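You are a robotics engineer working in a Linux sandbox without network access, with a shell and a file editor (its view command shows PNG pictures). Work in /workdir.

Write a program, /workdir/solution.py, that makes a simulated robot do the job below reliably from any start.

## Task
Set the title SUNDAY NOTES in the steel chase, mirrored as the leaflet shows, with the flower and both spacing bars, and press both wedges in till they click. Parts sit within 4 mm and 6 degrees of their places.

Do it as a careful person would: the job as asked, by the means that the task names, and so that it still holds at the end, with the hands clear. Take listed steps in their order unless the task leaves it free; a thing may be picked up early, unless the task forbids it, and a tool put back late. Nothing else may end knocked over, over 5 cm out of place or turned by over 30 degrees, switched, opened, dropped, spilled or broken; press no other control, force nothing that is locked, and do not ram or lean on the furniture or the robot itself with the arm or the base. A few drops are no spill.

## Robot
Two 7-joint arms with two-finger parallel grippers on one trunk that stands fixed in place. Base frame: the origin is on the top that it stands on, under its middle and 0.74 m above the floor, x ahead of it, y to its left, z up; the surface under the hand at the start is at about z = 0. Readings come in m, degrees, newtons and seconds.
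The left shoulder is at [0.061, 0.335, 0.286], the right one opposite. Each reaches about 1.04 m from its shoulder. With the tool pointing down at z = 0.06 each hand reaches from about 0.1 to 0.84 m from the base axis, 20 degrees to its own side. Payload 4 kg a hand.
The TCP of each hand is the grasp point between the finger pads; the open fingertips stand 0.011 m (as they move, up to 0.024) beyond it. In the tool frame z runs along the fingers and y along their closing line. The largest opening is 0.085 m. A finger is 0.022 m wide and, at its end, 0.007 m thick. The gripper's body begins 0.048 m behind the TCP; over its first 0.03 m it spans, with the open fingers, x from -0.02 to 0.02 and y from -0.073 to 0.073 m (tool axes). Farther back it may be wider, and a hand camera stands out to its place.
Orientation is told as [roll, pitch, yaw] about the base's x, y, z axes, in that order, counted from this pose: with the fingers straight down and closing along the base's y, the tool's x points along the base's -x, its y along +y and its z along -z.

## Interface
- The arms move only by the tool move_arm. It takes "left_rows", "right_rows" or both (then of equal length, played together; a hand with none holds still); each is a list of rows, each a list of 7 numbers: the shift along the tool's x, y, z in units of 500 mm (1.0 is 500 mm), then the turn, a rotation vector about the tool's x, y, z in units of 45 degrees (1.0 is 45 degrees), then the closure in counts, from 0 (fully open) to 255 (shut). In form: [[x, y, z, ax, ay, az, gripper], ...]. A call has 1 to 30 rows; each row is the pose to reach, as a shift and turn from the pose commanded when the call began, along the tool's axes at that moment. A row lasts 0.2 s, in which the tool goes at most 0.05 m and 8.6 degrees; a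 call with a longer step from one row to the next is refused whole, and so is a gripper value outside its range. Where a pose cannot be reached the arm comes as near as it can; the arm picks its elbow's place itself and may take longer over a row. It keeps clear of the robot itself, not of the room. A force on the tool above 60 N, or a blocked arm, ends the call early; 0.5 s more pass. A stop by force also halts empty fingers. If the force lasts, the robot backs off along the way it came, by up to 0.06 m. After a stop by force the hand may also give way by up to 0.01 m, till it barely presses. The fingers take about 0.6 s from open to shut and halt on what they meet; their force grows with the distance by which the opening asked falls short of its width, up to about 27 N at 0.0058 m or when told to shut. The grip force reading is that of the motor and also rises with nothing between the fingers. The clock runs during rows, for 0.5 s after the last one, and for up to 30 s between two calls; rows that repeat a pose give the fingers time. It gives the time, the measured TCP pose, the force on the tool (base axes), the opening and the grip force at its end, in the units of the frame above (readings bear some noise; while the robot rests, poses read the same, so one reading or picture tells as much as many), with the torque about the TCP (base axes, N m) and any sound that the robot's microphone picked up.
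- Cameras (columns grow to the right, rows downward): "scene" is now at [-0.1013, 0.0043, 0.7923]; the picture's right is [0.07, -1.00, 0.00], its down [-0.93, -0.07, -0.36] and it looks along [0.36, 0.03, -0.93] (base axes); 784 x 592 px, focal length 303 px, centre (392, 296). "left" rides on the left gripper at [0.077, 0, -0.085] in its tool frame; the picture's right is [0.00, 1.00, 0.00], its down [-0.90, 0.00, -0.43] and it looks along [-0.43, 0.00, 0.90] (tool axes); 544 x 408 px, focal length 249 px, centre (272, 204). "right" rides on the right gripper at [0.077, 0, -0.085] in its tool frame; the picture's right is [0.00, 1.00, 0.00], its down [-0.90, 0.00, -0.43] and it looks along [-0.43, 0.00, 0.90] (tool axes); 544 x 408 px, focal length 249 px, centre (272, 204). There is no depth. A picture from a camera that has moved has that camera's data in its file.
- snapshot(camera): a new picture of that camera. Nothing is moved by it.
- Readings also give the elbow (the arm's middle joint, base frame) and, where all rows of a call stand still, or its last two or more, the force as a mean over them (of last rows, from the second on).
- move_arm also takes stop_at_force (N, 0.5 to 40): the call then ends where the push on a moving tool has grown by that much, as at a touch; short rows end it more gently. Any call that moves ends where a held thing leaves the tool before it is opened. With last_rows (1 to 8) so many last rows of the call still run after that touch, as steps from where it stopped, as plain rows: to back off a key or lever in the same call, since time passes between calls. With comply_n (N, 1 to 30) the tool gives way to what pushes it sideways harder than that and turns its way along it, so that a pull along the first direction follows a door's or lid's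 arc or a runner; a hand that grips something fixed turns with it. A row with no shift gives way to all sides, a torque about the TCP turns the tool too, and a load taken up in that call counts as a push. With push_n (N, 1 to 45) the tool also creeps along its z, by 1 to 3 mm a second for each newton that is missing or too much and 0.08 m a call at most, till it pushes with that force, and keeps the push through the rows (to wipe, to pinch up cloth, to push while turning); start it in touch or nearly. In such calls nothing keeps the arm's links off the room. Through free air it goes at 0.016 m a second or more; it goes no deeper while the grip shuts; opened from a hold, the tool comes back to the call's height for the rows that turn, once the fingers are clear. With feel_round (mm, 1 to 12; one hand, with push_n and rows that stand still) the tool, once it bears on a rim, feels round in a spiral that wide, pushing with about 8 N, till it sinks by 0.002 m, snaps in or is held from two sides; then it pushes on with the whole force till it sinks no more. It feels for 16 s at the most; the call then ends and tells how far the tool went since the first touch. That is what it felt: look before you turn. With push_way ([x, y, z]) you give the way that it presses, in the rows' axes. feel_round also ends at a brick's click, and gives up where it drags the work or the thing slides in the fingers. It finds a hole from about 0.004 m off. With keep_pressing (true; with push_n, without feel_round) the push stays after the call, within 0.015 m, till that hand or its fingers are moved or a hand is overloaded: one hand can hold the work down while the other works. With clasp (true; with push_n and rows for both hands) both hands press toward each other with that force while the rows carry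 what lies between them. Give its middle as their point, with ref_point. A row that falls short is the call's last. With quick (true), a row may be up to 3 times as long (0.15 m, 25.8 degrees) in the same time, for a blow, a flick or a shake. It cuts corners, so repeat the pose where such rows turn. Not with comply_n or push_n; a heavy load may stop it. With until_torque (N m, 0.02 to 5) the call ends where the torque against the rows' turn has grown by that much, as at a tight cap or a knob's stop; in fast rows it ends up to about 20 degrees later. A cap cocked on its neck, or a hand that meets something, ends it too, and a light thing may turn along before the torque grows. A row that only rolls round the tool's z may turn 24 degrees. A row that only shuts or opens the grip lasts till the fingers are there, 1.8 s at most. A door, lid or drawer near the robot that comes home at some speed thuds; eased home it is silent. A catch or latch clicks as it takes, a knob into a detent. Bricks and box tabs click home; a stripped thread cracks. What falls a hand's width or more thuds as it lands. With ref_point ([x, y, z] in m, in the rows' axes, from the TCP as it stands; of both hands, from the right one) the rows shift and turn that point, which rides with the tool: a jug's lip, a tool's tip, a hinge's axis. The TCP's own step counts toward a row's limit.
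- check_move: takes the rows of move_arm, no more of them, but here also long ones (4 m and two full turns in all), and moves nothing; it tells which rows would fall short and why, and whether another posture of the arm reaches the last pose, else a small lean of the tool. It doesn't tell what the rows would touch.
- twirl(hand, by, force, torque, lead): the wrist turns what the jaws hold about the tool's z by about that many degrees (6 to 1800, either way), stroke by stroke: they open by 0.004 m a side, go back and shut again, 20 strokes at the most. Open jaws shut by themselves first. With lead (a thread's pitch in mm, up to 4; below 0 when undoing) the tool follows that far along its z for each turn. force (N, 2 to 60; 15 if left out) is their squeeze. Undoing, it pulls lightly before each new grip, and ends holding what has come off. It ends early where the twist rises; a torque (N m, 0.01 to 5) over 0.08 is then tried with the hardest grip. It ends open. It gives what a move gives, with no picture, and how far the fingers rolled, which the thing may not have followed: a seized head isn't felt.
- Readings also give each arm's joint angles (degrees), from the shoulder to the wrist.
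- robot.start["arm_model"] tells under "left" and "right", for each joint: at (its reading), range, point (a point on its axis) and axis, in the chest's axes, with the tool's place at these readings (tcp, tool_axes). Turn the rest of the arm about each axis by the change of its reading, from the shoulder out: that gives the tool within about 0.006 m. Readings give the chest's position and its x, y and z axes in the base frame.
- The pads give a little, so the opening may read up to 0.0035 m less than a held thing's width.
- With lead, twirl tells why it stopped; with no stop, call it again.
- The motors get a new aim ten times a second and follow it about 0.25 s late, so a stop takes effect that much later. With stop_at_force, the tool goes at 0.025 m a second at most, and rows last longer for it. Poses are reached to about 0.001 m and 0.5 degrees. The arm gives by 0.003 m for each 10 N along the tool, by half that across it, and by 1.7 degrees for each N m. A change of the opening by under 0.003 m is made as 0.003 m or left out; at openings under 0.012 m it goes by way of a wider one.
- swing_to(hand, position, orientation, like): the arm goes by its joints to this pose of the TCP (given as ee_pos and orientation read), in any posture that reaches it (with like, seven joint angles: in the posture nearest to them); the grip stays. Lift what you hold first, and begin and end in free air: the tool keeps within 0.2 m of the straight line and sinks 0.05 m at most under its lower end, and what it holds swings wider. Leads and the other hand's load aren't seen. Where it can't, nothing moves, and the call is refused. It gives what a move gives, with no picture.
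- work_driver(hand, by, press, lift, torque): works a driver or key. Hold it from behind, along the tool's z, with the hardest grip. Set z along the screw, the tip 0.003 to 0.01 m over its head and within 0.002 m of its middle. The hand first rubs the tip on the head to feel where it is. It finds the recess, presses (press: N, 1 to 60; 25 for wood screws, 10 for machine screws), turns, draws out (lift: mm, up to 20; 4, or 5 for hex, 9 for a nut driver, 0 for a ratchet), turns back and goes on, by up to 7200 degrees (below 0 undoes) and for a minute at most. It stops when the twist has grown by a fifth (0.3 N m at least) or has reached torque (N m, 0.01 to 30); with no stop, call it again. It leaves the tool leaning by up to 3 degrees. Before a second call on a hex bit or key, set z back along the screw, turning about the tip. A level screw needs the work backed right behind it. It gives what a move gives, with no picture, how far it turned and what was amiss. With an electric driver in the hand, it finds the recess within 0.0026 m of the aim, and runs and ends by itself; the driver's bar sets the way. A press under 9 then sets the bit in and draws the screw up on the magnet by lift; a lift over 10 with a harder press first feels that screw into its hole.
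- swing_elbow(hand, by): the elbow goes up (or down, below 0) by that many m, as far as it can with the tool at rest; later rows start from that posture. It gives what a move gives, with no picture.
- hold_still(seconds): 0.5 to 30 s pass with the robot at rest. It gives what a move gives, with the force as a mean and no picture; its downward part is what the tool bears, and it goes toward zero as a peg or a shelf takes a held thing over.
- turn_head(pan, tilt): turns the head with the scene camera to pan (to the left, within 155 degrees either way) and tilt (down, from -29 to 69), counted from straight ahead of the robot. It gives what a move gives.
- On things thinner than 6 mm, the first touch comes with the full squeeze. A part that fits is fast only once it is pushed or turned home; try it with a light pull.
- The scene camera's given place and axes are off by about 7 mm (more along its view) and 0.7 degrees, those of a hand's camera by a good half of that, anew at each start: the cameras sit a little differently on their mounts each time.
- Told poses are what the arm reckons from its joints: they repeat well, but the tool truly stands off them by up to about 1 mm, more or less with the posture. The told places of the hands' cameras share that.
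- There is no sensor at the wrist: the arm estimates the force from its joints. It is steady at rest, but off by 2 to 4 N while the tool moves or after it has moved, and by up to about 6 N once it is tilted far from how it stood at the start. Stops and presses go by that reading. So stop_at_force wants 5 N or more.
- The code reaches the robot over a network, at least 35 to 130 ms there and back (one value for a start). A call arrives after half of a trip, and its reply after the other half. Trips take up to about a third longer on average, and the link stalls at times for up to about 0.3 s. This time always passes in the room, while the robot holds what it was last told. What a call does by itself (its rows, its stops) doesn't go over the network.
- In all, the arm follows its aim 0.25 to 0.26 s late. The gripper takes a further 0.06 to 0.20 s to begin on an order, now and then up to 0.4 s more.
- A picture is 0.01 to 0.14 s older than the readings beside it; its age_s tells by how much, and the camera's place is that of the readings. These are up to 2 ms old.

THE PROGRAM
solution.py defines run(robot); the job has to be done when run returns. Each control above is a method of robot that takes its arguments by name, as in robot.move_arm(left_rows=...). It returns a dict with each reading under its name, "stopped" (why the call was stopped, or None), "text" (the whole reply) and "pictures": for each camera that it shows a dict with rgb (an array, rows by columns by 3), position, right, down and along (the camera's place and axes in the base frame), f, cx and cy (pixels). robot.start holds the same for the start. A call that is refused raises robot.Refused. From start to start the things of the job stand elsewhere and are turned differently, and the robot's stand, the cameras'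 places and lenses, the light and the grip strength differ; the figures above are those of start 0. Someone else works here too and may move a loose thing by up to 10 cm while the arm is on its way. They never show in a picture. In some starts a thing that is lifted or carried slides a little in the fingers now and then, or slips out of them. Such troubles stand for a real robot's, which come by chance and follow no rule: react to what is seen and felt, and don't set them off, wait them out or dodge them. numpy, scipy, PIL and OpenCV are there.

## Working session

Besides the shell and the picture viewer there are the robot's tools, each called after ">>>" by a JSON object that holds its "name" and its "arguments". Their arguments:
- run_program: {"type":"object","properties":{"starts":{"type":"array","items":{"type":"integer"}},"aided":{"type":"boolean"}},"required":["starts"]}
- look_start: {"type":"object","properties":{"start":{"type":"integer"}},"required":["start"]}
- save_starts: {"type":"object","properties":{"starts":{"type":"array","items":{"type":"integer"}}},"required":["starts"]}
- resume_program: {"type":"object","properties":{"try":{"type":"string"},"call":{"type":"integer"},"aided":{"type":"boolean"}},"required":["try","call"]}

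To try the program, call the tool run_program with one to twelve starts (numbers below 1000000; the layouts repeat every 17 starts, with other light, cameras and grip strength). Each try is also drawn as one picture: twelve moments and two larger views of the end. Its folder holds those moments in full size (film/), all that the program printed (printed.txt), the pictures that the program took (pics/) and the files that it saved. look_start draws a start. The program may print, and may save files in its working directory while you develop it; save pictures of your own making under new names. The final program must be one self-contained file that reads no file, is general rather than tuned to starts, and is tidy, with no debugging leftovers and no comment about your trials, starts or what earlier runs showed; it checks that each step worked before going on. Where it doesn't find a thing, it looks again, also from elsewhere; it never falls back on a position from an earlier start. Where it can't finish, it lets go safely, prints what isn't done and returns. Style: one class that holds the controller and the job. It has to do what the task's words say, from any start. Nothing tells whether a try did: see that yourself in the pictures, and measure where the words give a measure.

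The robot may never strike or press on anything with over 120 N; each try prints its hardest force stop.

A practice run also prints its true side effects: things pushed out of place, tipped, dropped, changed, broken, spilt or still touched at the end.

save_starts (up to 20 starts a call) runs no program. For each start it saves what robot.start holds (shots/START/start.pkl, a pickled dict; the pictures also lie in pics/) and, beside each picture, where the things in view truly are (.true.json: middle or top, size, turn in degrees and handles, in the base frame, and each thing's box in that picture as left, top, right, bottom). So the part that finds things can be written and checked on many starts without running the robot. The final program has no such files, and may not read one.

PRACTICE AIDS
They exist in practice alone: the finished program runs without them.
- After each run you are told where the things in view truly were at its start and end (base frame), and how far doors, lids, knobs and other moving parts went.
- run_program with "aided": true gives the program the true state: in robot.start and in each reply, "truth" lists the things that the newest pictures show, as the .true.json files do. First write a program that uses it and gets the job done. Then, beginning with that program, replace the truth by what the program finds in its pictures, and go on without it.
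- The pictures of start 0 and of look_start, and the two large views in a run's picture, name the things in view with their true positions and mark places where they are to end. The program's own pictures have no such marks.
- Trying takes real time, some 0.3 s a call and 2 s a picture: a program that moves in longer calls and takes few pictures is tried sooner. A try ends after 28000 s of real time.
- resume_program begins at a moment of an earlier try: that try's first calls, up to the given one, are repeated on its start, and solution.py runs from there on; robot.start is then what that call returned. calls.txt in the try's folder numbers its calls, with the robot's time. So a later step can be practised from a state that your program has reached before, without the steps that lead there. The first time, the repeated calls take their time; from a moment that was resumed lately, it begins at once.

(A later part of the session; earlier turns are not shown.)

View /workdir/dev/m1.png

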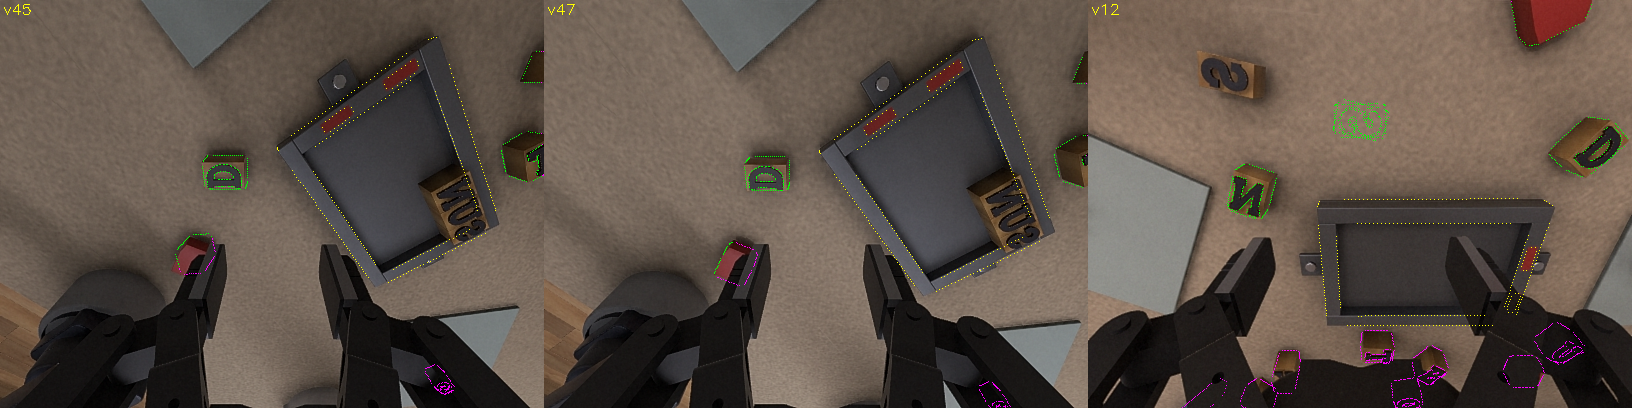

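```bash
cd /workdir && ls && wc -l src/* && cat src/a_head.py src/b_geom.py
```

```text
dev
pics
runs
shots
solution.py
src
start0
   61 src/a_head.py
   31 src/a_headglyphs.py
  199 src/b_geom.py
  113 src/c_plan.py
  192 src/d_vision.py
  229 src/d_vparts.py
  265 src/e_class.py
  124 src/f_see.py
  130 src/g_hands.py
  177 src/h_job.py
    4 src/z_run.py
 1525 total
"""Sets SUNDAY NOTES in the chase, step by step as the leaflet shows, and locks it with both wedges.

Lengths are in metres, angles in degrees, poses are 4 x 4 matrices in the base frame. The chase's own frame lies on
the table under its middle: x points away from the red marks, y towards the leaflet. A part that sits in its place has
the same axes as the chase.
"""
from functools import cache
from itertools import chain, islice, product
from types import SimpleNamespace as Record

import cv2
import numpy as np
from numpy.linalg import inv, norm
from scipy.ndimage import map_coordinates
from scipy.spatial.transform import Rotation

HANDS = ('left', 'right')

# The robot.
UPPER_ARM, FOREARM, WRIST_LENGTH, FINGER_LINK, FULL_OPENING = 0.4208, 0.3143, 0.3095, 0.0572, 0.0853
FINGER_WIDTH = 0.022
LIMIT_MARGIN = (8, 4, 8, 6, 8, 3, 9)
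FINGERS_DOWN = np.diag([-1.0, 1.0, -1.0, 1.0])
CAMERA_MOUNT = np.array([[0, -0.90279, -0.43009, 0.077], [1, 0, 0, 0], [0, -0.43009, 0.90279, -0.085], [0, 0, 0, 1]])
# Edges of one half of the open gripper that its camera sees (tool frame).
GRIPPER_EDGES = 1e-3 * np.array([
    [(10.79, 42.61, 7.94), (10.79, 48.49, 8.05)], [(-6.43, 42.5, 10), (6.73, 42.5, 10.04)],
    [(-10.03, 42.5, -19.43), (-9.97, 42.5, 6.2)], [(7.89, 55.67, -10.02), (7.98, 55.69, -22.21)],
    [(11.29, 8.19, -49.4), (11.35, 14.27, -49.43)], [(10.89, 0.62, -51.12), (10.91, 6.58, -49.53)],
    [(14.13, 26, -53.46), (13.63, 31.92, -46.5)], [(8.08, 61.25, -32.36), (8.07, 65.98, -34.09)],
    [(12.05, 74.48, -39.44), (13.47, 72.44, -45.9)]])

# The chase, and the table that it is screwed to (chase frame).
POCKET, OUTSIDE, RIM, FLOOR = (0.0771, 0.05075), (0.0907, 0.0644), 0.016, 0.004
RED_MARKS = (((-0.0883, 0.0225), (-0.0801, 0.0467)), ((-0.0883, -0.0279), (-0.0801, -0.0037)))
TABLE = ((-0.72, -0.37), (0.73, 0.475))
LEAFLET_WIDTH, LEAFLET_LENGTH, LEAFLET_LEAN = 0.422, 0.308, 27

# Colours: mixes of the logarithms of red, green and blue, each relative to the table's colour.
TONES = {'light': (0.3, 0.5, 0.2), 'dark': (-0.3, -0.5, -0.2), 'red': (1, -1, 0), 'wood': (1, 0, -1),
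         'blue': (-1, 0, 1), 'paper': (-1.5, 0.5, 2)}

# The parts; '*' is the flower.
ROWS = ('SUNDAY', 'NOTES*')
REVERSIBLE = ('S', 'O', '*', 'bar', 'wedge')
WIDTHS = {'S': 19, 'U': 23, 'N': 25, 'D': 22, 'A': 23, 'Y': 23, 'O': 23, 'T': 22, 'E': 20, '*': 26}
HALF_SIZES = {kind: 0.0005 * np.array(size) for kind, size in
              [*((kind, (width, 32, 23)) for kind, width in WIDTHS.items()),
               ('block', (22.5, 32, 23)), ('bar', (153, 18, 14)), ('wedge', (18, 30, 34))]}
RELIEF, CHAMFER = 0.0022, (0.003, 0.003, 0.008)

RESTING_SIDES = {'block': (('y', 90), ('x', 90), ('x', 180)), 'bar': (('x', 0), ('x', 90)),
                 'wedge': (('y', 90), ('x', 90), ('x', 0), ('x', 180))}

# Parts are sought on a chart of the table; they are told apart from so many pixels a metre on.
CHART_CELL, CHART_HEIGHT, LEAST_SCALE, CLOSE_LOOK = 0.002, 0.018, 700, 1050
LEAST_AREA, FLOWER_AREA = {'block': 2.5e-4, 'wedge': 4e-4, 'bar': 5e-4}, 5.2e-4

BOARD, LOWEST_TIPS, BAR_GRIP = 0.005, 0.0062, 0.007
CARRY_HEIGHT = 0.052
PARKED = np.array([0, 5, 0, 62, 0, 110, 0])


# ---------------------------------------------------------------- geometry

def frame(rot=np.eye(3), at=(0.0, 0.0, 0.0)):
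    """Poses as 4 x 4 matrices; both arguments may be stacks."""
    pose = np.zeros(np.broadcast_shapes(np.shape(rot)[:-2], np.shape(at)[:-1]) + (4, 4))
    pose[..., :3, :3], pose[..., :3, 3], pose[..., 3, 3] = rot, at, 1.0
    return pose


def shift(x=0.0, y=0.0, z=0.0):
    return frame(at=(x, y, z))


def nudge(step):
    """The pose given by a shift and a rotation vector."""
    rot = Rotation.from_rotvec(step[..., 3:].reshape(-1, 3)).as_matrix()
    return frame(rot.reshape(step.shape[:-1] + (3, 3)), step[..., :3])


def turn(axis, degrees):
    return nudge(np.multiply.outer(np.radians(degrees), np.eye(6)[3 + 'xyz'.index(axis)]))


def offset(start, end):
    """Shift and rotation vector from one pose to another, in the axes of the first."""
    step = inv(start) @ end
    vector = Rotation.from_matrix(step[..., :3, :3].reshape(-1, 3, 3)).as_rotvec()
    return np.concatenate([step[..., :3, 3], vector.reshape(step.shape[:-2] + (3,))], -1)


def apart(first, second):
    """Distance (m) and angle (degrees) between two poses."""
    step = offset(first, second)
    return norm(step[..., :3], axis=-1), np.degrees(norm(step[..., 3:], axis=-1))


def yaw_of(pose):
    return np.degrees(np.arctan2(pose[1, 0], pose[0, 0]))


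def mapped(pose, points):
    return np.asarray(points) @ np.swapaxes(pose[..., :3, :3], -1, -2) + pose[..., None, :3, 3]


def unit(vectors):
    return vectors / np.maximum(norm(vectors, axis=-1, keepdims=True), 1e-12)


def grid(*axes):
    return np.stack(np.meshgrid(*axes, indexing='ij'), -1).reshape(-1, len(axes))


def between(start, end, count):
    """`count` even steps from one pose to another (stacks of poses give stacks of steps)."""
    shares = np.arange(1, count + 1)[:, None] / count
    return start[..., None, :, :] @ nudge(offset(start, end)[..., None, :] * shares)


def rod(start, end, radius):
    """A rod as a rounded box: (pose, half sizes, rounding)."""
    start, end = np.asarray(start), np.asarray(end)
    rot = Rotation.align_vectors([end - start], [(0, 0, 1)])[0].as_matrix()
    return frame(rot, (start + end) / 2), (0.0, 0.0, norm(end - start) / 2), radius


def gap(centres, radii, boxes):
    """Least distance between each set of spheres and a list of rounded boxes."""
    least = np.full(centres.shape[:-1], np.inf)
    for pose, half, rounding in boxes:
        beyond = np.abs((centres - pose[:3, 3]) @ pose[:3, :3]) - half
        distance = norm(np.maximum(beyond, 0), axis=-1) + np.minimum(beyond.max(-1), 0)
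        least = np.minimum(least, distance - rounding)
    return (least - radii).min(-1)


# ---------------------------------------------------------------- arm and gripper

def arm_model(start, hand):
    told = start['arm_model'][hand]
    chest = frame(Rotation.from_matrix(np.transpose(start['chest axes'])).as_matrix(), start['chest position'])
    axes = unit(np.array(told['axis'])) @ chest[:3, :3].T
    tool = frame(Rotation.from_matrix(np.transpose(told['tool_axes'])).as_matrix(), told['tcp'])
    limits = np.array(told['range']) + np.outer(LIMIT_MARGIN, (1, -1))
    return Record(at=np.array(told['at']), points=mapped(chest, told['point']), axes=axes, tool=chest @ tool,
                  cross=np.cross(np.eye(3), axes[:, None]), limits=limits, side=1 if hand == 'right' else -1)


def forward(arm, joints):
    """Tool poses and the joints' points and axes for (stacks of) joint angles."""
    angle = np.radians(joints - arm.at)[..., None, None]
    spin = np.eye(3) + np.sin(angle) * arm.cross + (1 - np.cos(angle)) * (arm.cross @ arm.cross)
    links = frame(spin, arm.points - (spin @ arm.points[..., None])[..., 0])
    for joint in range(1, 7):
        links[..., joint, :, :] = links[..., joint - 1, :, :] @ links[..., joint, :, :]
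    points = (links[..., :3, :3] @ arm.points[..., None])[..., 0] + links[..., :3, 3]
    return links[..., 6, :, :] @ arm.tool, points, (links[..., :3, :3] @ arm.axes[..., None])[..., 0]


def track(arm, joints, paths):
    """Joint angles along tool paths, moving the joints least as the robot does, and which paths succeed."""
    joints = np.broadcast_to(joints, (len(paths), 7))
    low, high = np.minimum(arm.limits[:, 0], joints - 1), np.maximum(arm.limits[:, 1], joints + 1)
    course, fine = [], np.ones(len(paths), bool)
    for goal in np.swapaxes(paths, 0, 1):
        for _ in range(3):
            tool, points, axes = forward(arm, joints)
            swing = np.cross(tool[:, :3, :3], goal[:, :3, :3], axis=1).sum(2) / 2
            error = np.concatenate([goal[:, :3, 3] - tool[:, :3, 3], swing], 1)
            jacobian = np.concatenate([np.cross(axes, tool[:, None, :3, 3] - points), axes], 2)
            damped = np.swapaxes(jacobian, 1, 2) @ jacobian + 1e-5 * np.eye(6)
            step = np.degrees(jacobian @ np.linalg.solve(damped, error[..., None]))[..., 0]
            joints = joints + step / np.maximum(1, np.abs(step).max(1, keepdims=True) / 20)
        fine &= (norm(error, axis=1) < 0.003) & ((joints > low) & (joints < high)).all(1)
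        course.append(joints)
    return np.stack(course, 1), fine


def zyz(rot):
    """Both sets of z-y-z Euler angles (degrees) of a stack of rotations, along a new last but one axis."""
    angles = np.degrees(np.stack([np.arctan2(rot[..., 1, 2], rot[..., 0, 2]),
                                  np.arccos(np.clip(rot[..., 2, 2], -1, 1)),
                                  np.arctan2(rot[..., 2, 1], -rot[..., 2, 0])], -1))
    return np.stack([angles, (angles * (1, -1, 1) + (360, 180, 360)) % 360 - 180], -2)


def postures(arm, goal):
    """Approximate joint angles for a tool pose, for several places of the elbow."""
    shoulder = arm.points[1]
    span = goal[:3, 3] - WRIST_LENGTH * goal[:3, 2] - shoulder
    length = norm(span)
    if not abs(UPPER_ARM - FOREARM) < length < UPPER_ARM + FOREARM:
        return np.zeros((0, 7))
    along = span / length
    sideways = unit(np.cross(along, (0, 0, 1)))
    ahead = (UPPER_ARM ** 2 - FOREARM ** 2 + length ** 2) / (2 * length)
    swivel = np.radians(np.arange(-60, 61, 15))[:, None]
    outward = np.cos(swivel) * np.cross(sideways, along) + np.sin(swivel) * sideways
    elbow = ahead * along + np.sqrt(UPPER_ARM ** 2 - ahead ** 2) * outward
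    upper, lower = unit(elbow), unit(span - elbow)
    hinge = unit(np.cross(upper, lower))
    first = zyz(np.stack([np.cross(hinge, upper), hinge, upper], -1))
    last = zyz(np.stack([np.cross(hinge, lower), hinge, lower], -2) @ goal[:3, :3] * (-1, -1, 1))
    bend = np.degrees(np.arccos(upper[0] @ lower[0]))
    joints = np.array([[*a, bend, *b] for i in range(len(swivel)) for a in first[i] for b in last[i]])
    joints[:, ::2] *= arm.side * np.array([1, -1, -1, -1])
    inside = ((joints > arm.limits[:, 0] + 2) & (joints < arm.limits[:, 1] - 2)).all(1)
    return joints[inside & (np.abs(joints[:, 2]) < 120)]


def arm_spheres(arm, joints):
    """Centres and radii of spheres that cover the outer upper arm and the forearm."""
    points = forward(arm, joints)[1][..., (1, 3, 5), :]
    weights = [(1 - t, t, 0) for t in (0.5, 0.67, 0.83)] + [(0, 1 - t, t) for t in np.linspace(0, 1, 6)]
    return np.array(weights) @ points, np.array([0.052] * 3 + [0.062] + [0.052] * 5)


def tip_reach(opening):
    """How far the fingertips stand beyond the TCP; they travel on an arc."""
    return 0.0241 - FINGER_LINK + np.sqrt(FINGER_LINK ** 2 - ((opening - 0.012) / 2) ** 2)


def hand_spheres(opening):
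    """Centres (tool frame) and radii of spheres that cover fingers, gripper, camera and wrist."""
    tip, pad = tip_reach(opening), opening / 2
    half = [(x, pad + y, tip, 0) for x in (-0.011, 0, 0.011) for y in (0, 0.007)]
    half += [(x, pad + 0.0065, tip - z, 0.0065) for x in (-0.0055, 0.0055) for z in (0.012, 0.024, 0.036)]
    half += [(0, pad + 0.018, tip - 0.052, 0.017), (0, 0.053, -0.058, 0.021), (0, 0.02, -0.066, 0.022),
             (-0.038, 0.014, -0.09, 0.018), (-0.038, 0.014, -0.115, 0.018), (0.058, 0.025, -0.155, 0.026),
             (0.08, 0.008, -0.097, 0.024)]
    spheres = half + [(x, -y, z, r) for x, y, z, r in half] + [(0.045, 0, -0.105, 0.022)]
    spheres += [(0, 0, -z, 0.043) for z in (0.1, 0.14, 0.18, 0.22)] + [(0, 0, -0.265, 0.05)]
    return np.array(spheres)[:, :3], np.array(spheres)[:, 3]


def gripper_boxes(tool, opening):
    """What of the gripper may hide things from its camera."""
    tip, pad = tip_reach(max(opening, 0.012)), opening / 2
    boxes = [((0, 0, -0.065), (0.02, 0.075, 0.018))]
    for side in (-1, 1):
        boxes += [((0, side * (pad + 0.0075), tip - 0.019), (0.012, 0.0075, 0.02)),
                  ((0, side * (pad / 2 + 0.034), (tip - 0.085) / 2), (0.02, 0.036 - pad / 3, (tip + 0.013) / 2))]
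    return [(tool @ shift(*middle), half, 0) for middle, half in boxes]


def other(hand):
    return HANDS[hand == 'left']


def effort(first, second):
    """How long the way between postures is, with 1 for a quarter turn of the shoulder."""
    return norm((first - second) * (1, 1, 1, 1, 1, 1, 0.5), axis=-1) / 90


def strain(arm, joints):
    """How awkward postures are: near the joints' ends, or with the arm twisted."""
    room = np.minimum(joints - arm.limits[:, 0], arm.limits[:, 1] - joints).min(-1)
    return np.maximum(0, 1 - room / 20) + (joints[..., 2] / 90) ** 2 + (joints[..., 4] / 120) ** 2
```

```bash
cd /workdir && cat src/c_plan.py src/e_class.py
```

```text
# ---------------------------------------------------------------- places and grasps

def slots():
    """Kind and pose (chase frame) of every part, in the leaflet's order."""
    places, wedges = [], []
    for letters, y in zip(ROWS, (POCKET[1] - 0.016, POCKET[1] - 0.066)):
        x = POCKET[0]
        for kind in letters:
            places.append((kind, shift(x - HALF_SIZES[kind][0], y, FLOOR + HALF_SIZES[kind][2])))
            x -= 2 * HALF_SIZES[kind][0]
        places.append(('bar', shift(0, y - 0.025, FLOOR + HALF_SIZES['bar'][2])))
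        wedges.append(('wedge', shift((x - POCKET[0]) / 2, y, FLOOR + HALF_SIZES['wedge'][2])))
    return places + wedges


SLOTS = slots()
HOVER = shift(z=-0.045)
STANDOFFS = [shift(x, y, -0.085) for x, y in ((-0.015, 0.04), (-0.015, -0.04), (0.02, 0.04), (0.02, -0.04), (0, 0))]
QUARTER_TURNS = frame(np.round(Rotation.create_group('O').as_matrix()))


def corners_of(kind, pose):
    return mapped(pose, grid(np.linspace(-1, 1, 7), (-1, 1), (-1, 1)) * HALF_SIZES[kind])


def distance_to(part, new):
    """How far the middle of a new part lies outside a known one."""
    return gap(new.pose[None, :3, 3], 0, [(part.pose, HALF_SIZES[part.kind], 0)])


def face_up(part):
    return part.pose[2, 2] > 0.7


def grasps_on(kind, box, leans, low, limit=0.011, cost=0.0):
    """Grasps that close along the y axis of a frame in a part, with the tool leaning towards its x axis.

    The fingers' lowest corner is `low` above the part's bottom, and their tips no farther than `limit` along x.
    """
    half = np.abs(box[:3, :3].T) @ HALF_SIZES[kind]
    for lean in leans:
        dip = FINGER_WIDTH / 2 * np.sin(np.radians(lean))
        tips = box @ shift(min(dip, limit), 0, low - half[2] + abs(dip)) @ turn('y', -lean)
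        for spin in (0, 180):
            pose = tips @ turn('z', spin) @ FINGERS_DOWN @ shift(z=-tip_reach(2 * half[1]))
            yield Record(pose=pose, width=2 * half[1], box=box, cost=cost + abs(lean) / 40)


def setting_grasps(kind, slot):
    """Grasps with which the fingers stay clear of the rim and of the neighbours when a part goes into its slot."""
    leans, beside = (0, 10, -10, 20, -20), HALF_SIZES[kind][0] - FINGER_WIDTH / 2 - 0.001
    low = 0.013 if slot[1, 3] > 0 else 0.0148
    if kind == 'bar':
        leans, low, beside = leans[:3], BAR_GRIP, -0.0715
    elif kind == 'wedge':
        low = 0.019
    grasps = list(grasps_on(kind, np.eye(4), leans, low, beside))
    for grasp in grasps:
        grasp.cost += 0.7 * (kind == 'bar' and grasp.pose[0, 0] < 0)
    return grasps


def moving_grasps(kind, pose):
    """Grasps for taking a part from where it lies to somewhere better, askew ones included."""
    grasps = []
    for box in QUARTER_TURNS[np.argsort(-(pose @ QUARTER_TURNS)[:, 2, 2])[:4]]:
        half = np.abs(box[:3, :3].T) @ HALF_SIZES[kind]
        if half[1] < 0.03:
            deep = max(LOWEST_TIPS, 2 * half[2] - 0.016)
            grasps += grasps_on(kind, box, (0, 15, 30, 45, 60), deep)
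            grasps += grasps_on(kind, box, (0, 15), 2 * half[2] - 0.007, cost=0.6)
            for skew in (12, -12, 24, -24):
                for grasp in grasps_on(kind, box, (45, 60), deep, cost=1 + abs(skew) / 12):
                    grasp.pose = box @ turn('z', skew) @ inv(box) @ grasp.pose
                    grasps.append(grasp)
    return grasps


def rolling_grasps(kind, pose):
    """Grasps with which a part can be rolled by a quarter turn, towards standing face up."""
    grasps = []
    for box in QUARTER_TURNS[np.argsort(-(pose @ QUARTER_TURNS)[:, 2, 2])[:4]]:
        half = np.abs(box[:3, :3].T) @ HALF_SIZES[kind]
        if half[1] < 0.03 and (box[2, 0] < -0.5 or (box[2, 2] < -0.5 and abs(box[1, 1]) > 0.5)):
            for lean in (35, 55):
                limit = half[0] - LOWEST_TIPS - FINGER_WIDTH / 2 * np.cos(np.radians(lean))
                grasps += grasps_on(kind, box, [lean], LOWEST_TIPS, limit)
    return grasps


def squared(part_in_tool):
    """How a part lies in the hand once the fingers have centred it and turned it parallel to themselves."""
    across = part_in_tool[:3, np.abs(part_in_tool[1, :3]).argmax()]
    rot = Rotation.align_vectors([(0, np.sign(across[1]), 0)], [across])[0].as_matrix()
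    return frame(rot @ part_in_tool[:3, :3], part_in_tool[:3, 3] * (1, 0, 1))


def way_in(kind):
    """A part's way into its slot (slot frame): down at some distance, then against the far and the right side."""
    if kind == 'wedge':
        return [shift(z=0.03), shift(z=0.024), shift(z=0.001)]
    if kind != 'bar':
        return [shift(*place) for place in 0.001 * np.array([
            (-5, -4, 33), (-5, -4, 20), (-5, -4, 1), (-5, 1.2, 1), (1.8, 0.5, 1), (0.5, 0.2, 0.8)])]

    def lying(x, y, left, right):
        slope = np.degrees(np.arcsin((left - right) / 153))
        return shift(*0.001 * np.array([x, y, (left + right) / 2])) @ turn('y', slope)

    return [lying(-3, -4, 36, 36), lying(-3, -4, 26, 26), lying(-3, -4, 15, 15), lying(-3, 0.3, 15, 15),
            lying(-3, -0.2, 15, 2), lying(1.2, -0.2, 15, 2), lying(1.5, -0.2, 6.5, 1.5)]


class Typesetter:
    """The controller of both arms, and the job."""

    def __init__(self, robot):
        self.robot, self.state = robot, robot.start
        self.arms = {hand: arm_model(robot.start, hand) for hand in HANDS}
        self.aim = {hand: self.tool(hand) for hand in HANDS}
        self.opening = {hand: self.state[hand + '_grip_width'] for hand in HANDS}
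        self.load = dict.fromkeys(HANDS)
        self.busy, self.resting = set(HANDS), {hand: self.joints(hand) for hand in HANDS}
        self.lenses, self.mounts, self.colours, self.camera_offsets = {}, {}, {}, {hand: [] for hand in HANDS}
        self.chase = self.scene_chase = self.leaflet = self.overview = None
        self.chases, self.parts, self.seated, self.mishaps = {}, [], 0, 0

    # ------------------------------------------------------------ controls

    def call(self, name, **arguments):
        self.state = {**self.state, **getattr(self.robot, name)(**arguments)}
        return self.state['stopped']

    def tool(self, hand):
        rot = Rotation.from_euler('xyz', self.state[hand + '_orientation'], degrees=True).as_matrix()
        return frame(rot, self.state[hand + '_ee_pos']) @ FINGERS_DOWN

    def joints(self, hand):
        return np.array(self.state[hand + '_joint angles'])

    def rows(self, hand, poses):
        steps = offset(self.aim[hand], np.array(poses))
        for before, spin in zip(steps[:, 3:], steps[1:, 3:]):
            spin[:] = min(spin, spin - 2 * np.pi * unit(spin), key=lambda vector: norm(vector - before))
        steps /= [0.5] * 3 + [np.pi / 4] * 3
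        closure = int(round(255 * np.clip(1 - self.opening[hand] / FULL_OPENING, 0, 1)))
        return {hand + '_rows': [[*map(float, step), closure] for step in steps]}

    def move(self, hand, corners, step=0.04, **options):
        """Moves the tool straight from pose to pose. Returns why it did not get there, or None."""
        poses = [self.aim[hand]]
        for corner in corners:
            distance, angle = apart(poses[-1], corner)
            poses.extend(between(poses[-1], corner, int(np.ceil(max(distance / step, angle / 7.5, 1e-3)))))
        for first in range(1, len(poses), 20):
            batch = poses[first:first + 20]
            stopped = self.call('move_arm', **self.rows(hand, batch), **options)
            distance, angle = apart(batch[-1], self.tool(hand))
            if stopped or distance > 0.005 or angle > 3:
                self.aim[hand] = self.tool(hand)
                return stopped or 'the arm fell short'
            self.aim[hand] = between(batch[-1], self.tool(hand), 5)[0]
        return None

    def go(self, hand, corners, **options):
        stopped = self.move(hand, corners, **options)
        if stopped:
            raise RuntimeError(stopped)

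    def set_opening(self, hand, opening):
        if abs(opening - self.opening[hand]) > 0.001:
            self.opening[hand] = opening
            self.call('move_arm', **self.rows(hand, [self.aim[hand]] * 2))

    def swing(self, hand, stops):
        """Goes by the joints through some postures, in short pieces so that the way is known."""
        for stop in stops:
            start = self.joints(hand)
            pieces = int(np.abs(stop - start)[:6].max() // 50) + 1
            for joints in np.linspace(start, stop, pieces + 1)[1:]:
                pose = forward(self.arms[hand], joints)[0]
                angles = Rotation.from_matrix((pose @ FINGERS_DOWN)[:3, :3]).as_euler('xyz', degrees=True)
                stopped = self.call('swing_to', hand=hand, position=pose[:3, 3].tolist(),
                                    orientation=angles.tolist(), like=joints.tolist())
                self.aim[hand] = self.tool(hand)
                if stopped or np.abs(self.joints(hand) - joints).max() > 20:
                    raise RuntimeError(stopped or 'the arm took another posture')

    # ------------------------------------------------------------ free space

    def arm_boxes(self, hand, margin=0.0):
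        """An arm as it stands while it is not at work."""
        tool, points, _ = forward(self.arms[hand], self.resting[hand])
        return [rod(points[1], points[3], 0.055 + margin), rod(points[3], points[5], 0.05 + margin),
                rod(points[5], mapped(tool, [(0, 0, -0.16)])[0], 0.045 + margin),
                (tool @ shift(0.02, 0, -0.075), (0.075, 0.075, 0.095), margin)]

    def trunk_boxes(self):
        columns = [rod(arm.points[1] * (1, 1, 0), arm.points[1], 0.05) for arm in self.arms.values()]
        return [*columns, (shift(z=0.02), (0.02, 0.02, 0.005), 0.028), (shift(z=0.09), (0.07, 0.02, 0.01), 0.012),
                rod((0, 0, 0.05), (-0.15, 0, 0.75), 0.02), (shift(-0.13, 0, 0.8), (0.03, 0.03, 0.03), 0.05)]

    def room_boxes(self):
        """The walls behind and left of the table, and the leaflet with its stand."""
        boxes = [(self.chase @ shift(y=TABLE[1][1] + 0.5), (3, 0.5, 3), 0.02),
                 (self.chase @ shift(x=TABLE[0][0] - 0.55), (0.5, 3, 3), 0.02)]
        if self.leaflet is not None:
            sheet = self.leaflet @ turn('x', 90 - LEAFLET_LEAN) @ shift(0, LEAFLET_LENGTH / 2, -0.002)
            boxes += [(sheet, (LEAFLET_WIDTH / 2, LEAFLET_LENGTH / 2, 0.002), 0.008),
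                      (self.leaflet @ shift(0, 0.15, 0.11), (LEAFLET_WIDTH / 2, 0.04, 0.11), 0.008)]
        return boxes

    def tall_boxes(self, hand):
        return [*self.trunk_boxes(), *self.room_boxes(), *self.arm_boxes(other(hand), 0.02)]

    def part_boxes(self, skip=None):
        parts = [*self.parts, *self.seated_parts()]
        return [(part.pose, HALF_SIZES[part.kind], 0) for part in parts if part is not skip]

    def rim_boxes(self):
        middle, half = np.add(OUTSIDE, POCKET) / 2, np.subtract(OUTSIDE, POCKET) / 2
        boxes = [(shift(side * middle[0], 0, RIM / 2), (half[0], OUTSIDE[1], RIM / 2)) for side in (-1, 1)]
        boxes += [(shift(0, side * middle[1], RIM / 2), (OUTSIDE[0], half[1], RIM / 2)) for side in (-1, 1)]
        boxes += [(shift(side * (OUTSIDE[0] + 0.01), 0, 0.004), (0.01, 0.01, 0.004)) for side in (-1, 1)]
        return [(self.chase @ pose, half, 0) for pose, half in boxes]

    def outline(self, hand):
        """Spheres that cover the hand as it is, with what it holds."""
        load = self.load[hand]
        if load is None:
            return hand_spheres(max(self.opening[hand], 0.012))
        centres, radii = hand_spheres(load.width)
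        points = corners_of(load.kind, load.pose)
        return np.concatenate([centres, points]), np.concatenate([radii, np.zeros(len(points))])

    def hand_gap(self, hand, tools, spheres, skip=None):
        centres, radii = mapped(tools, spheres[0]), spheres[1]
        boxes = [*self.tall_boxes(hand), *self.rim_boxes(), *self.part_boxes(skip)]
        return np.minimum(gap(centres, radii, boxes), (centres[..., 2] - radii).min(-1) - BOARD)

    def way_gap(self, hand, tools):
        """The least room along a way for the hand as it is; a load also has to stay over the table."""
        room = self.hand_gap(hand, tools, self.outline(hand)).min()
        if self.load[hand]:
            places = (inv(self.chase) @ tools)[..., :2, 3]
            room = min(room, (places - TABLE[0]).min(), (TABLE[1] - places).min())
        return room

    def arm_gap(self, hand, joints):
        return gap(*arm_spheres(self.arms[hand], joints), self.tall_boxes(hand))

    def free_postures(self, hand, pose):
        joints = postures(self.arms[hand], pose)
        return joints[self.arm_gap(hand, joints) > 0.005] if len(joints) else joints

    # ------------------------------------------------------------ ways through the air

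    def raised(self, hand, pose, height=CARRY_HEIGHT):
        """The pose, lifted if need be till hand and load are above a height."""
        centres, radii = self.outline(hand)
        return shift(z=max(0, height - (mapped(pose, centres)[:, 2] - radii).min())) @ pose

    def sweeps(self, hand, goal):
        """Tool paths to a goal, as corners: turning either way, straight or curved, low or high."""
        start, end = self.raised(hand, self.aim[hand]), self.raised(hand, goal)
        quaternion = Rotation.from_matrix(end[:3, :3] @ start[:3, :3].T).as_quat(canonical=True)
        short = np.degrees(2 * np.arctan2(quaternion[2], quaternion[3]))
        places = np.linspace(start[:3, 3], end[:3, 3], 5)
        spoke = (places[2] - self.arms[hand].points[1]) * (1, 1, 0)
        bulges = [np.zeros(3), 0.45 * unit(spoke + (0.05, 0, 0)) - spoke, (self.chase[:3, 3] - places[2]) * (1, 1, 0)]
        paths = []
        for yaw in (short, short - np.copysign(360, short)):
            turns = turn('z', np.linspace(0, yaw, 5)) @ np.array([start, *between(start, turn('z', -yaw) @ end, 4)])
            for rise in (0, 0.04, 0.15):
                for bulge in bulges:
                    curve = places + np.outer((0, 0.75, 1, 0.75, 0), bulge) + (0, 0, rise)
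                    paths.append([self.aim[hand], *frame(turns[:, :3, :3], curve), goal])
        return np.array(paths)

    def possible(self, hand, corners):
        """Whether the robot itself finds that it can go through some poses, the first being where it is."""
        poses = between(corners[:-1], corners[1:], 3).reshape(-1, 4, 4)
        return hand + ' hand would fall short' not in self.robot.check_move(**self.rows(hand, poses))

    def sweep_to(self, hand, goal, onward):
        paths = self.sweeps(hand, goal)
        paths = np.concatenate([paths, np.tile(np.reshape(onward, (-1, 4, 4)), (len(paths), 1, 1, 1))], 1)
        tools = between(paths[:, :-1], paths[:, 1:], 5).reshape(len(paths), -1, 4, 4)
        courses, fine = track(self.arms[hand], self.joints(hand), tools)
        clear = (index for index in np.flatnonzero(fine) if self.arm_gap(hand, courses[index, 5:]).min() > 0
                 and self.way_gap(hand, tools[index, 5:25]) > 0.002 and self.way_gap(hand, tools[index, 25:30]) > 0)
        for index in islice(clear, 3):
            if self.possible(hand, paths[index]):
                self.go(hand, paths[index, 1:7])
                return True
        return False

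    def joint_way(self, hand, start, ends):
        """Postures that lead clear of everything from one posture to one of some others, or None."""
        arm, chance = self.arms[hand], np.random.default_rng(self.mishaps)
        arm_room = min(0, self.arm_gap(hand, start) - 0.003)
        hand_room = min(0.004, self.way_gap(hand, forward(arm, start)[0]) - 0.002)

        def clear(first, second):
            joints = np.linspace(first, second, int(np.abs(first - second).max() // 3) + 3)[1:]
            return self.arm_gap(hand, joints).min() > arm_room and self.way_gap(hand, forward(arm, joints)[0]) > hand_room

        for end in ends:
            if clear(start, end):
                return [end]
        trees = [[start]], [[end] for end in ends]
        for attempt in range(200 if len(ends) else 0):
            shares = chance.dirichlet((1, 1, 1), 7).T
            via = (shares * (start, ends[attempt % len(ends)], PARKED)).sum(0) + chance.normal(0, 5 + attempt / 8, 7)
            via = np.clip(via, *arm.limits.T)
            if not clear(via, via):
                continue
            links = [next((way for way in sorted(tree, key=lambda way: effort(way[-1], via))[:3]
                           if clear(way[-1], via)), None) for tree in trees]
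            if all(links):
                return [*links[0][1:], via, *links[1][::-1]]
            for tree, link in zip(trees, links):
                if link:
                    tree.append([*link, via])
        return None

    def swing_to_any(self, hand, ends):
        """Lifts the hand and goes by the joints to one of some postures. Tells if it could."""
        for height in (0.14, CARRY_HEIGHT + 0.02, CARRY_HEIGHT):
            lift = between(self.aim[hand], self.raised(hand, self.aim[hand], height), 4)
            course, fine = track(self.arms[hand], self.joints(hand), lift[None])
            if fine[0] and self.way_gap(hand, lift[1:]) > 0.004:
                break
        stops = self.joint_way(hand, course[0, -1], ends)
        if stops:
            if apart(self.aim[hand], lift[-1])[0] > 0.002:
                self.move(hand, lift[-1:])
            self.swing(hand, stops)
        return bool(stops)

    def swing_over(self, hand, goal, onward):
        arm = self.arms[hand]
        for height in (0.12, CARRY_HEIGHT):
            top = self.raised(hand, goal, height)
            seeds = self.free_postures(hand, top)
            if not len(seeds) or self.way_gap(hand, between(goal, top, 4)) < 0:
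                continue
            corners = np.array([top, top, goal, *onward])
            tools = between(corners[:-1], corners[1:], 4).reshape(-1, 4, 4)
            courses, fine = track(arm, seeds, np.tile(tools, (len(seeds), 1, 1, 1)))
            ends = courses[fine & (self.arm_gap(hand, courses).min(1) > 0), 3]
            order = np.argsort(effort(self.joints(hand), ends) + strain(arm, ends))
            if self.swing_to_any(hand, ends[order[:6]]):
                if not self.possible(hand, corners[1:]):
                    return False
                self.go(hand, [goal])
                return True
        return False

    def travel(self, hand, goal, onward=()):
        """Brings the tool to a pose, in a posture from which it can go on through some more. Tells if it could."""
        self.park(other(hand))
        self.busy.add(hand)
        return self.sweep_to(hand, goal, onward) or self.swing_over(hand, goal, onward)

    def park(self, hand):
        """Folds an arm up high over its own shoulder."""
        if hand in self.busy:
            roll = np.clip(self.joints(hand)[6], -120, 120)
            ends = [PARKED + (inward, 0, 0, 0, 0, 0, roll) for inward in (-15, 0, 15, 30)]
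            middle = shift(0.4, self.arms[hand].points[1, 1] / 2, 0.2) @ turn('z', yaw_of(self.aim[hand] @ FINGERS_DOWN))
            if not (self.swing_to_any(hand, ends)
                    or self.sweep_to(hand, middle @ FINGERS_DOWN, ()) and self.swing_to_any(hand, ends)):
                raise RuntimeError(f'the {hand} arm has no clear way up')
            self.busy.discard(hand)
            self.resting[hand] = self.joints(hand)
```

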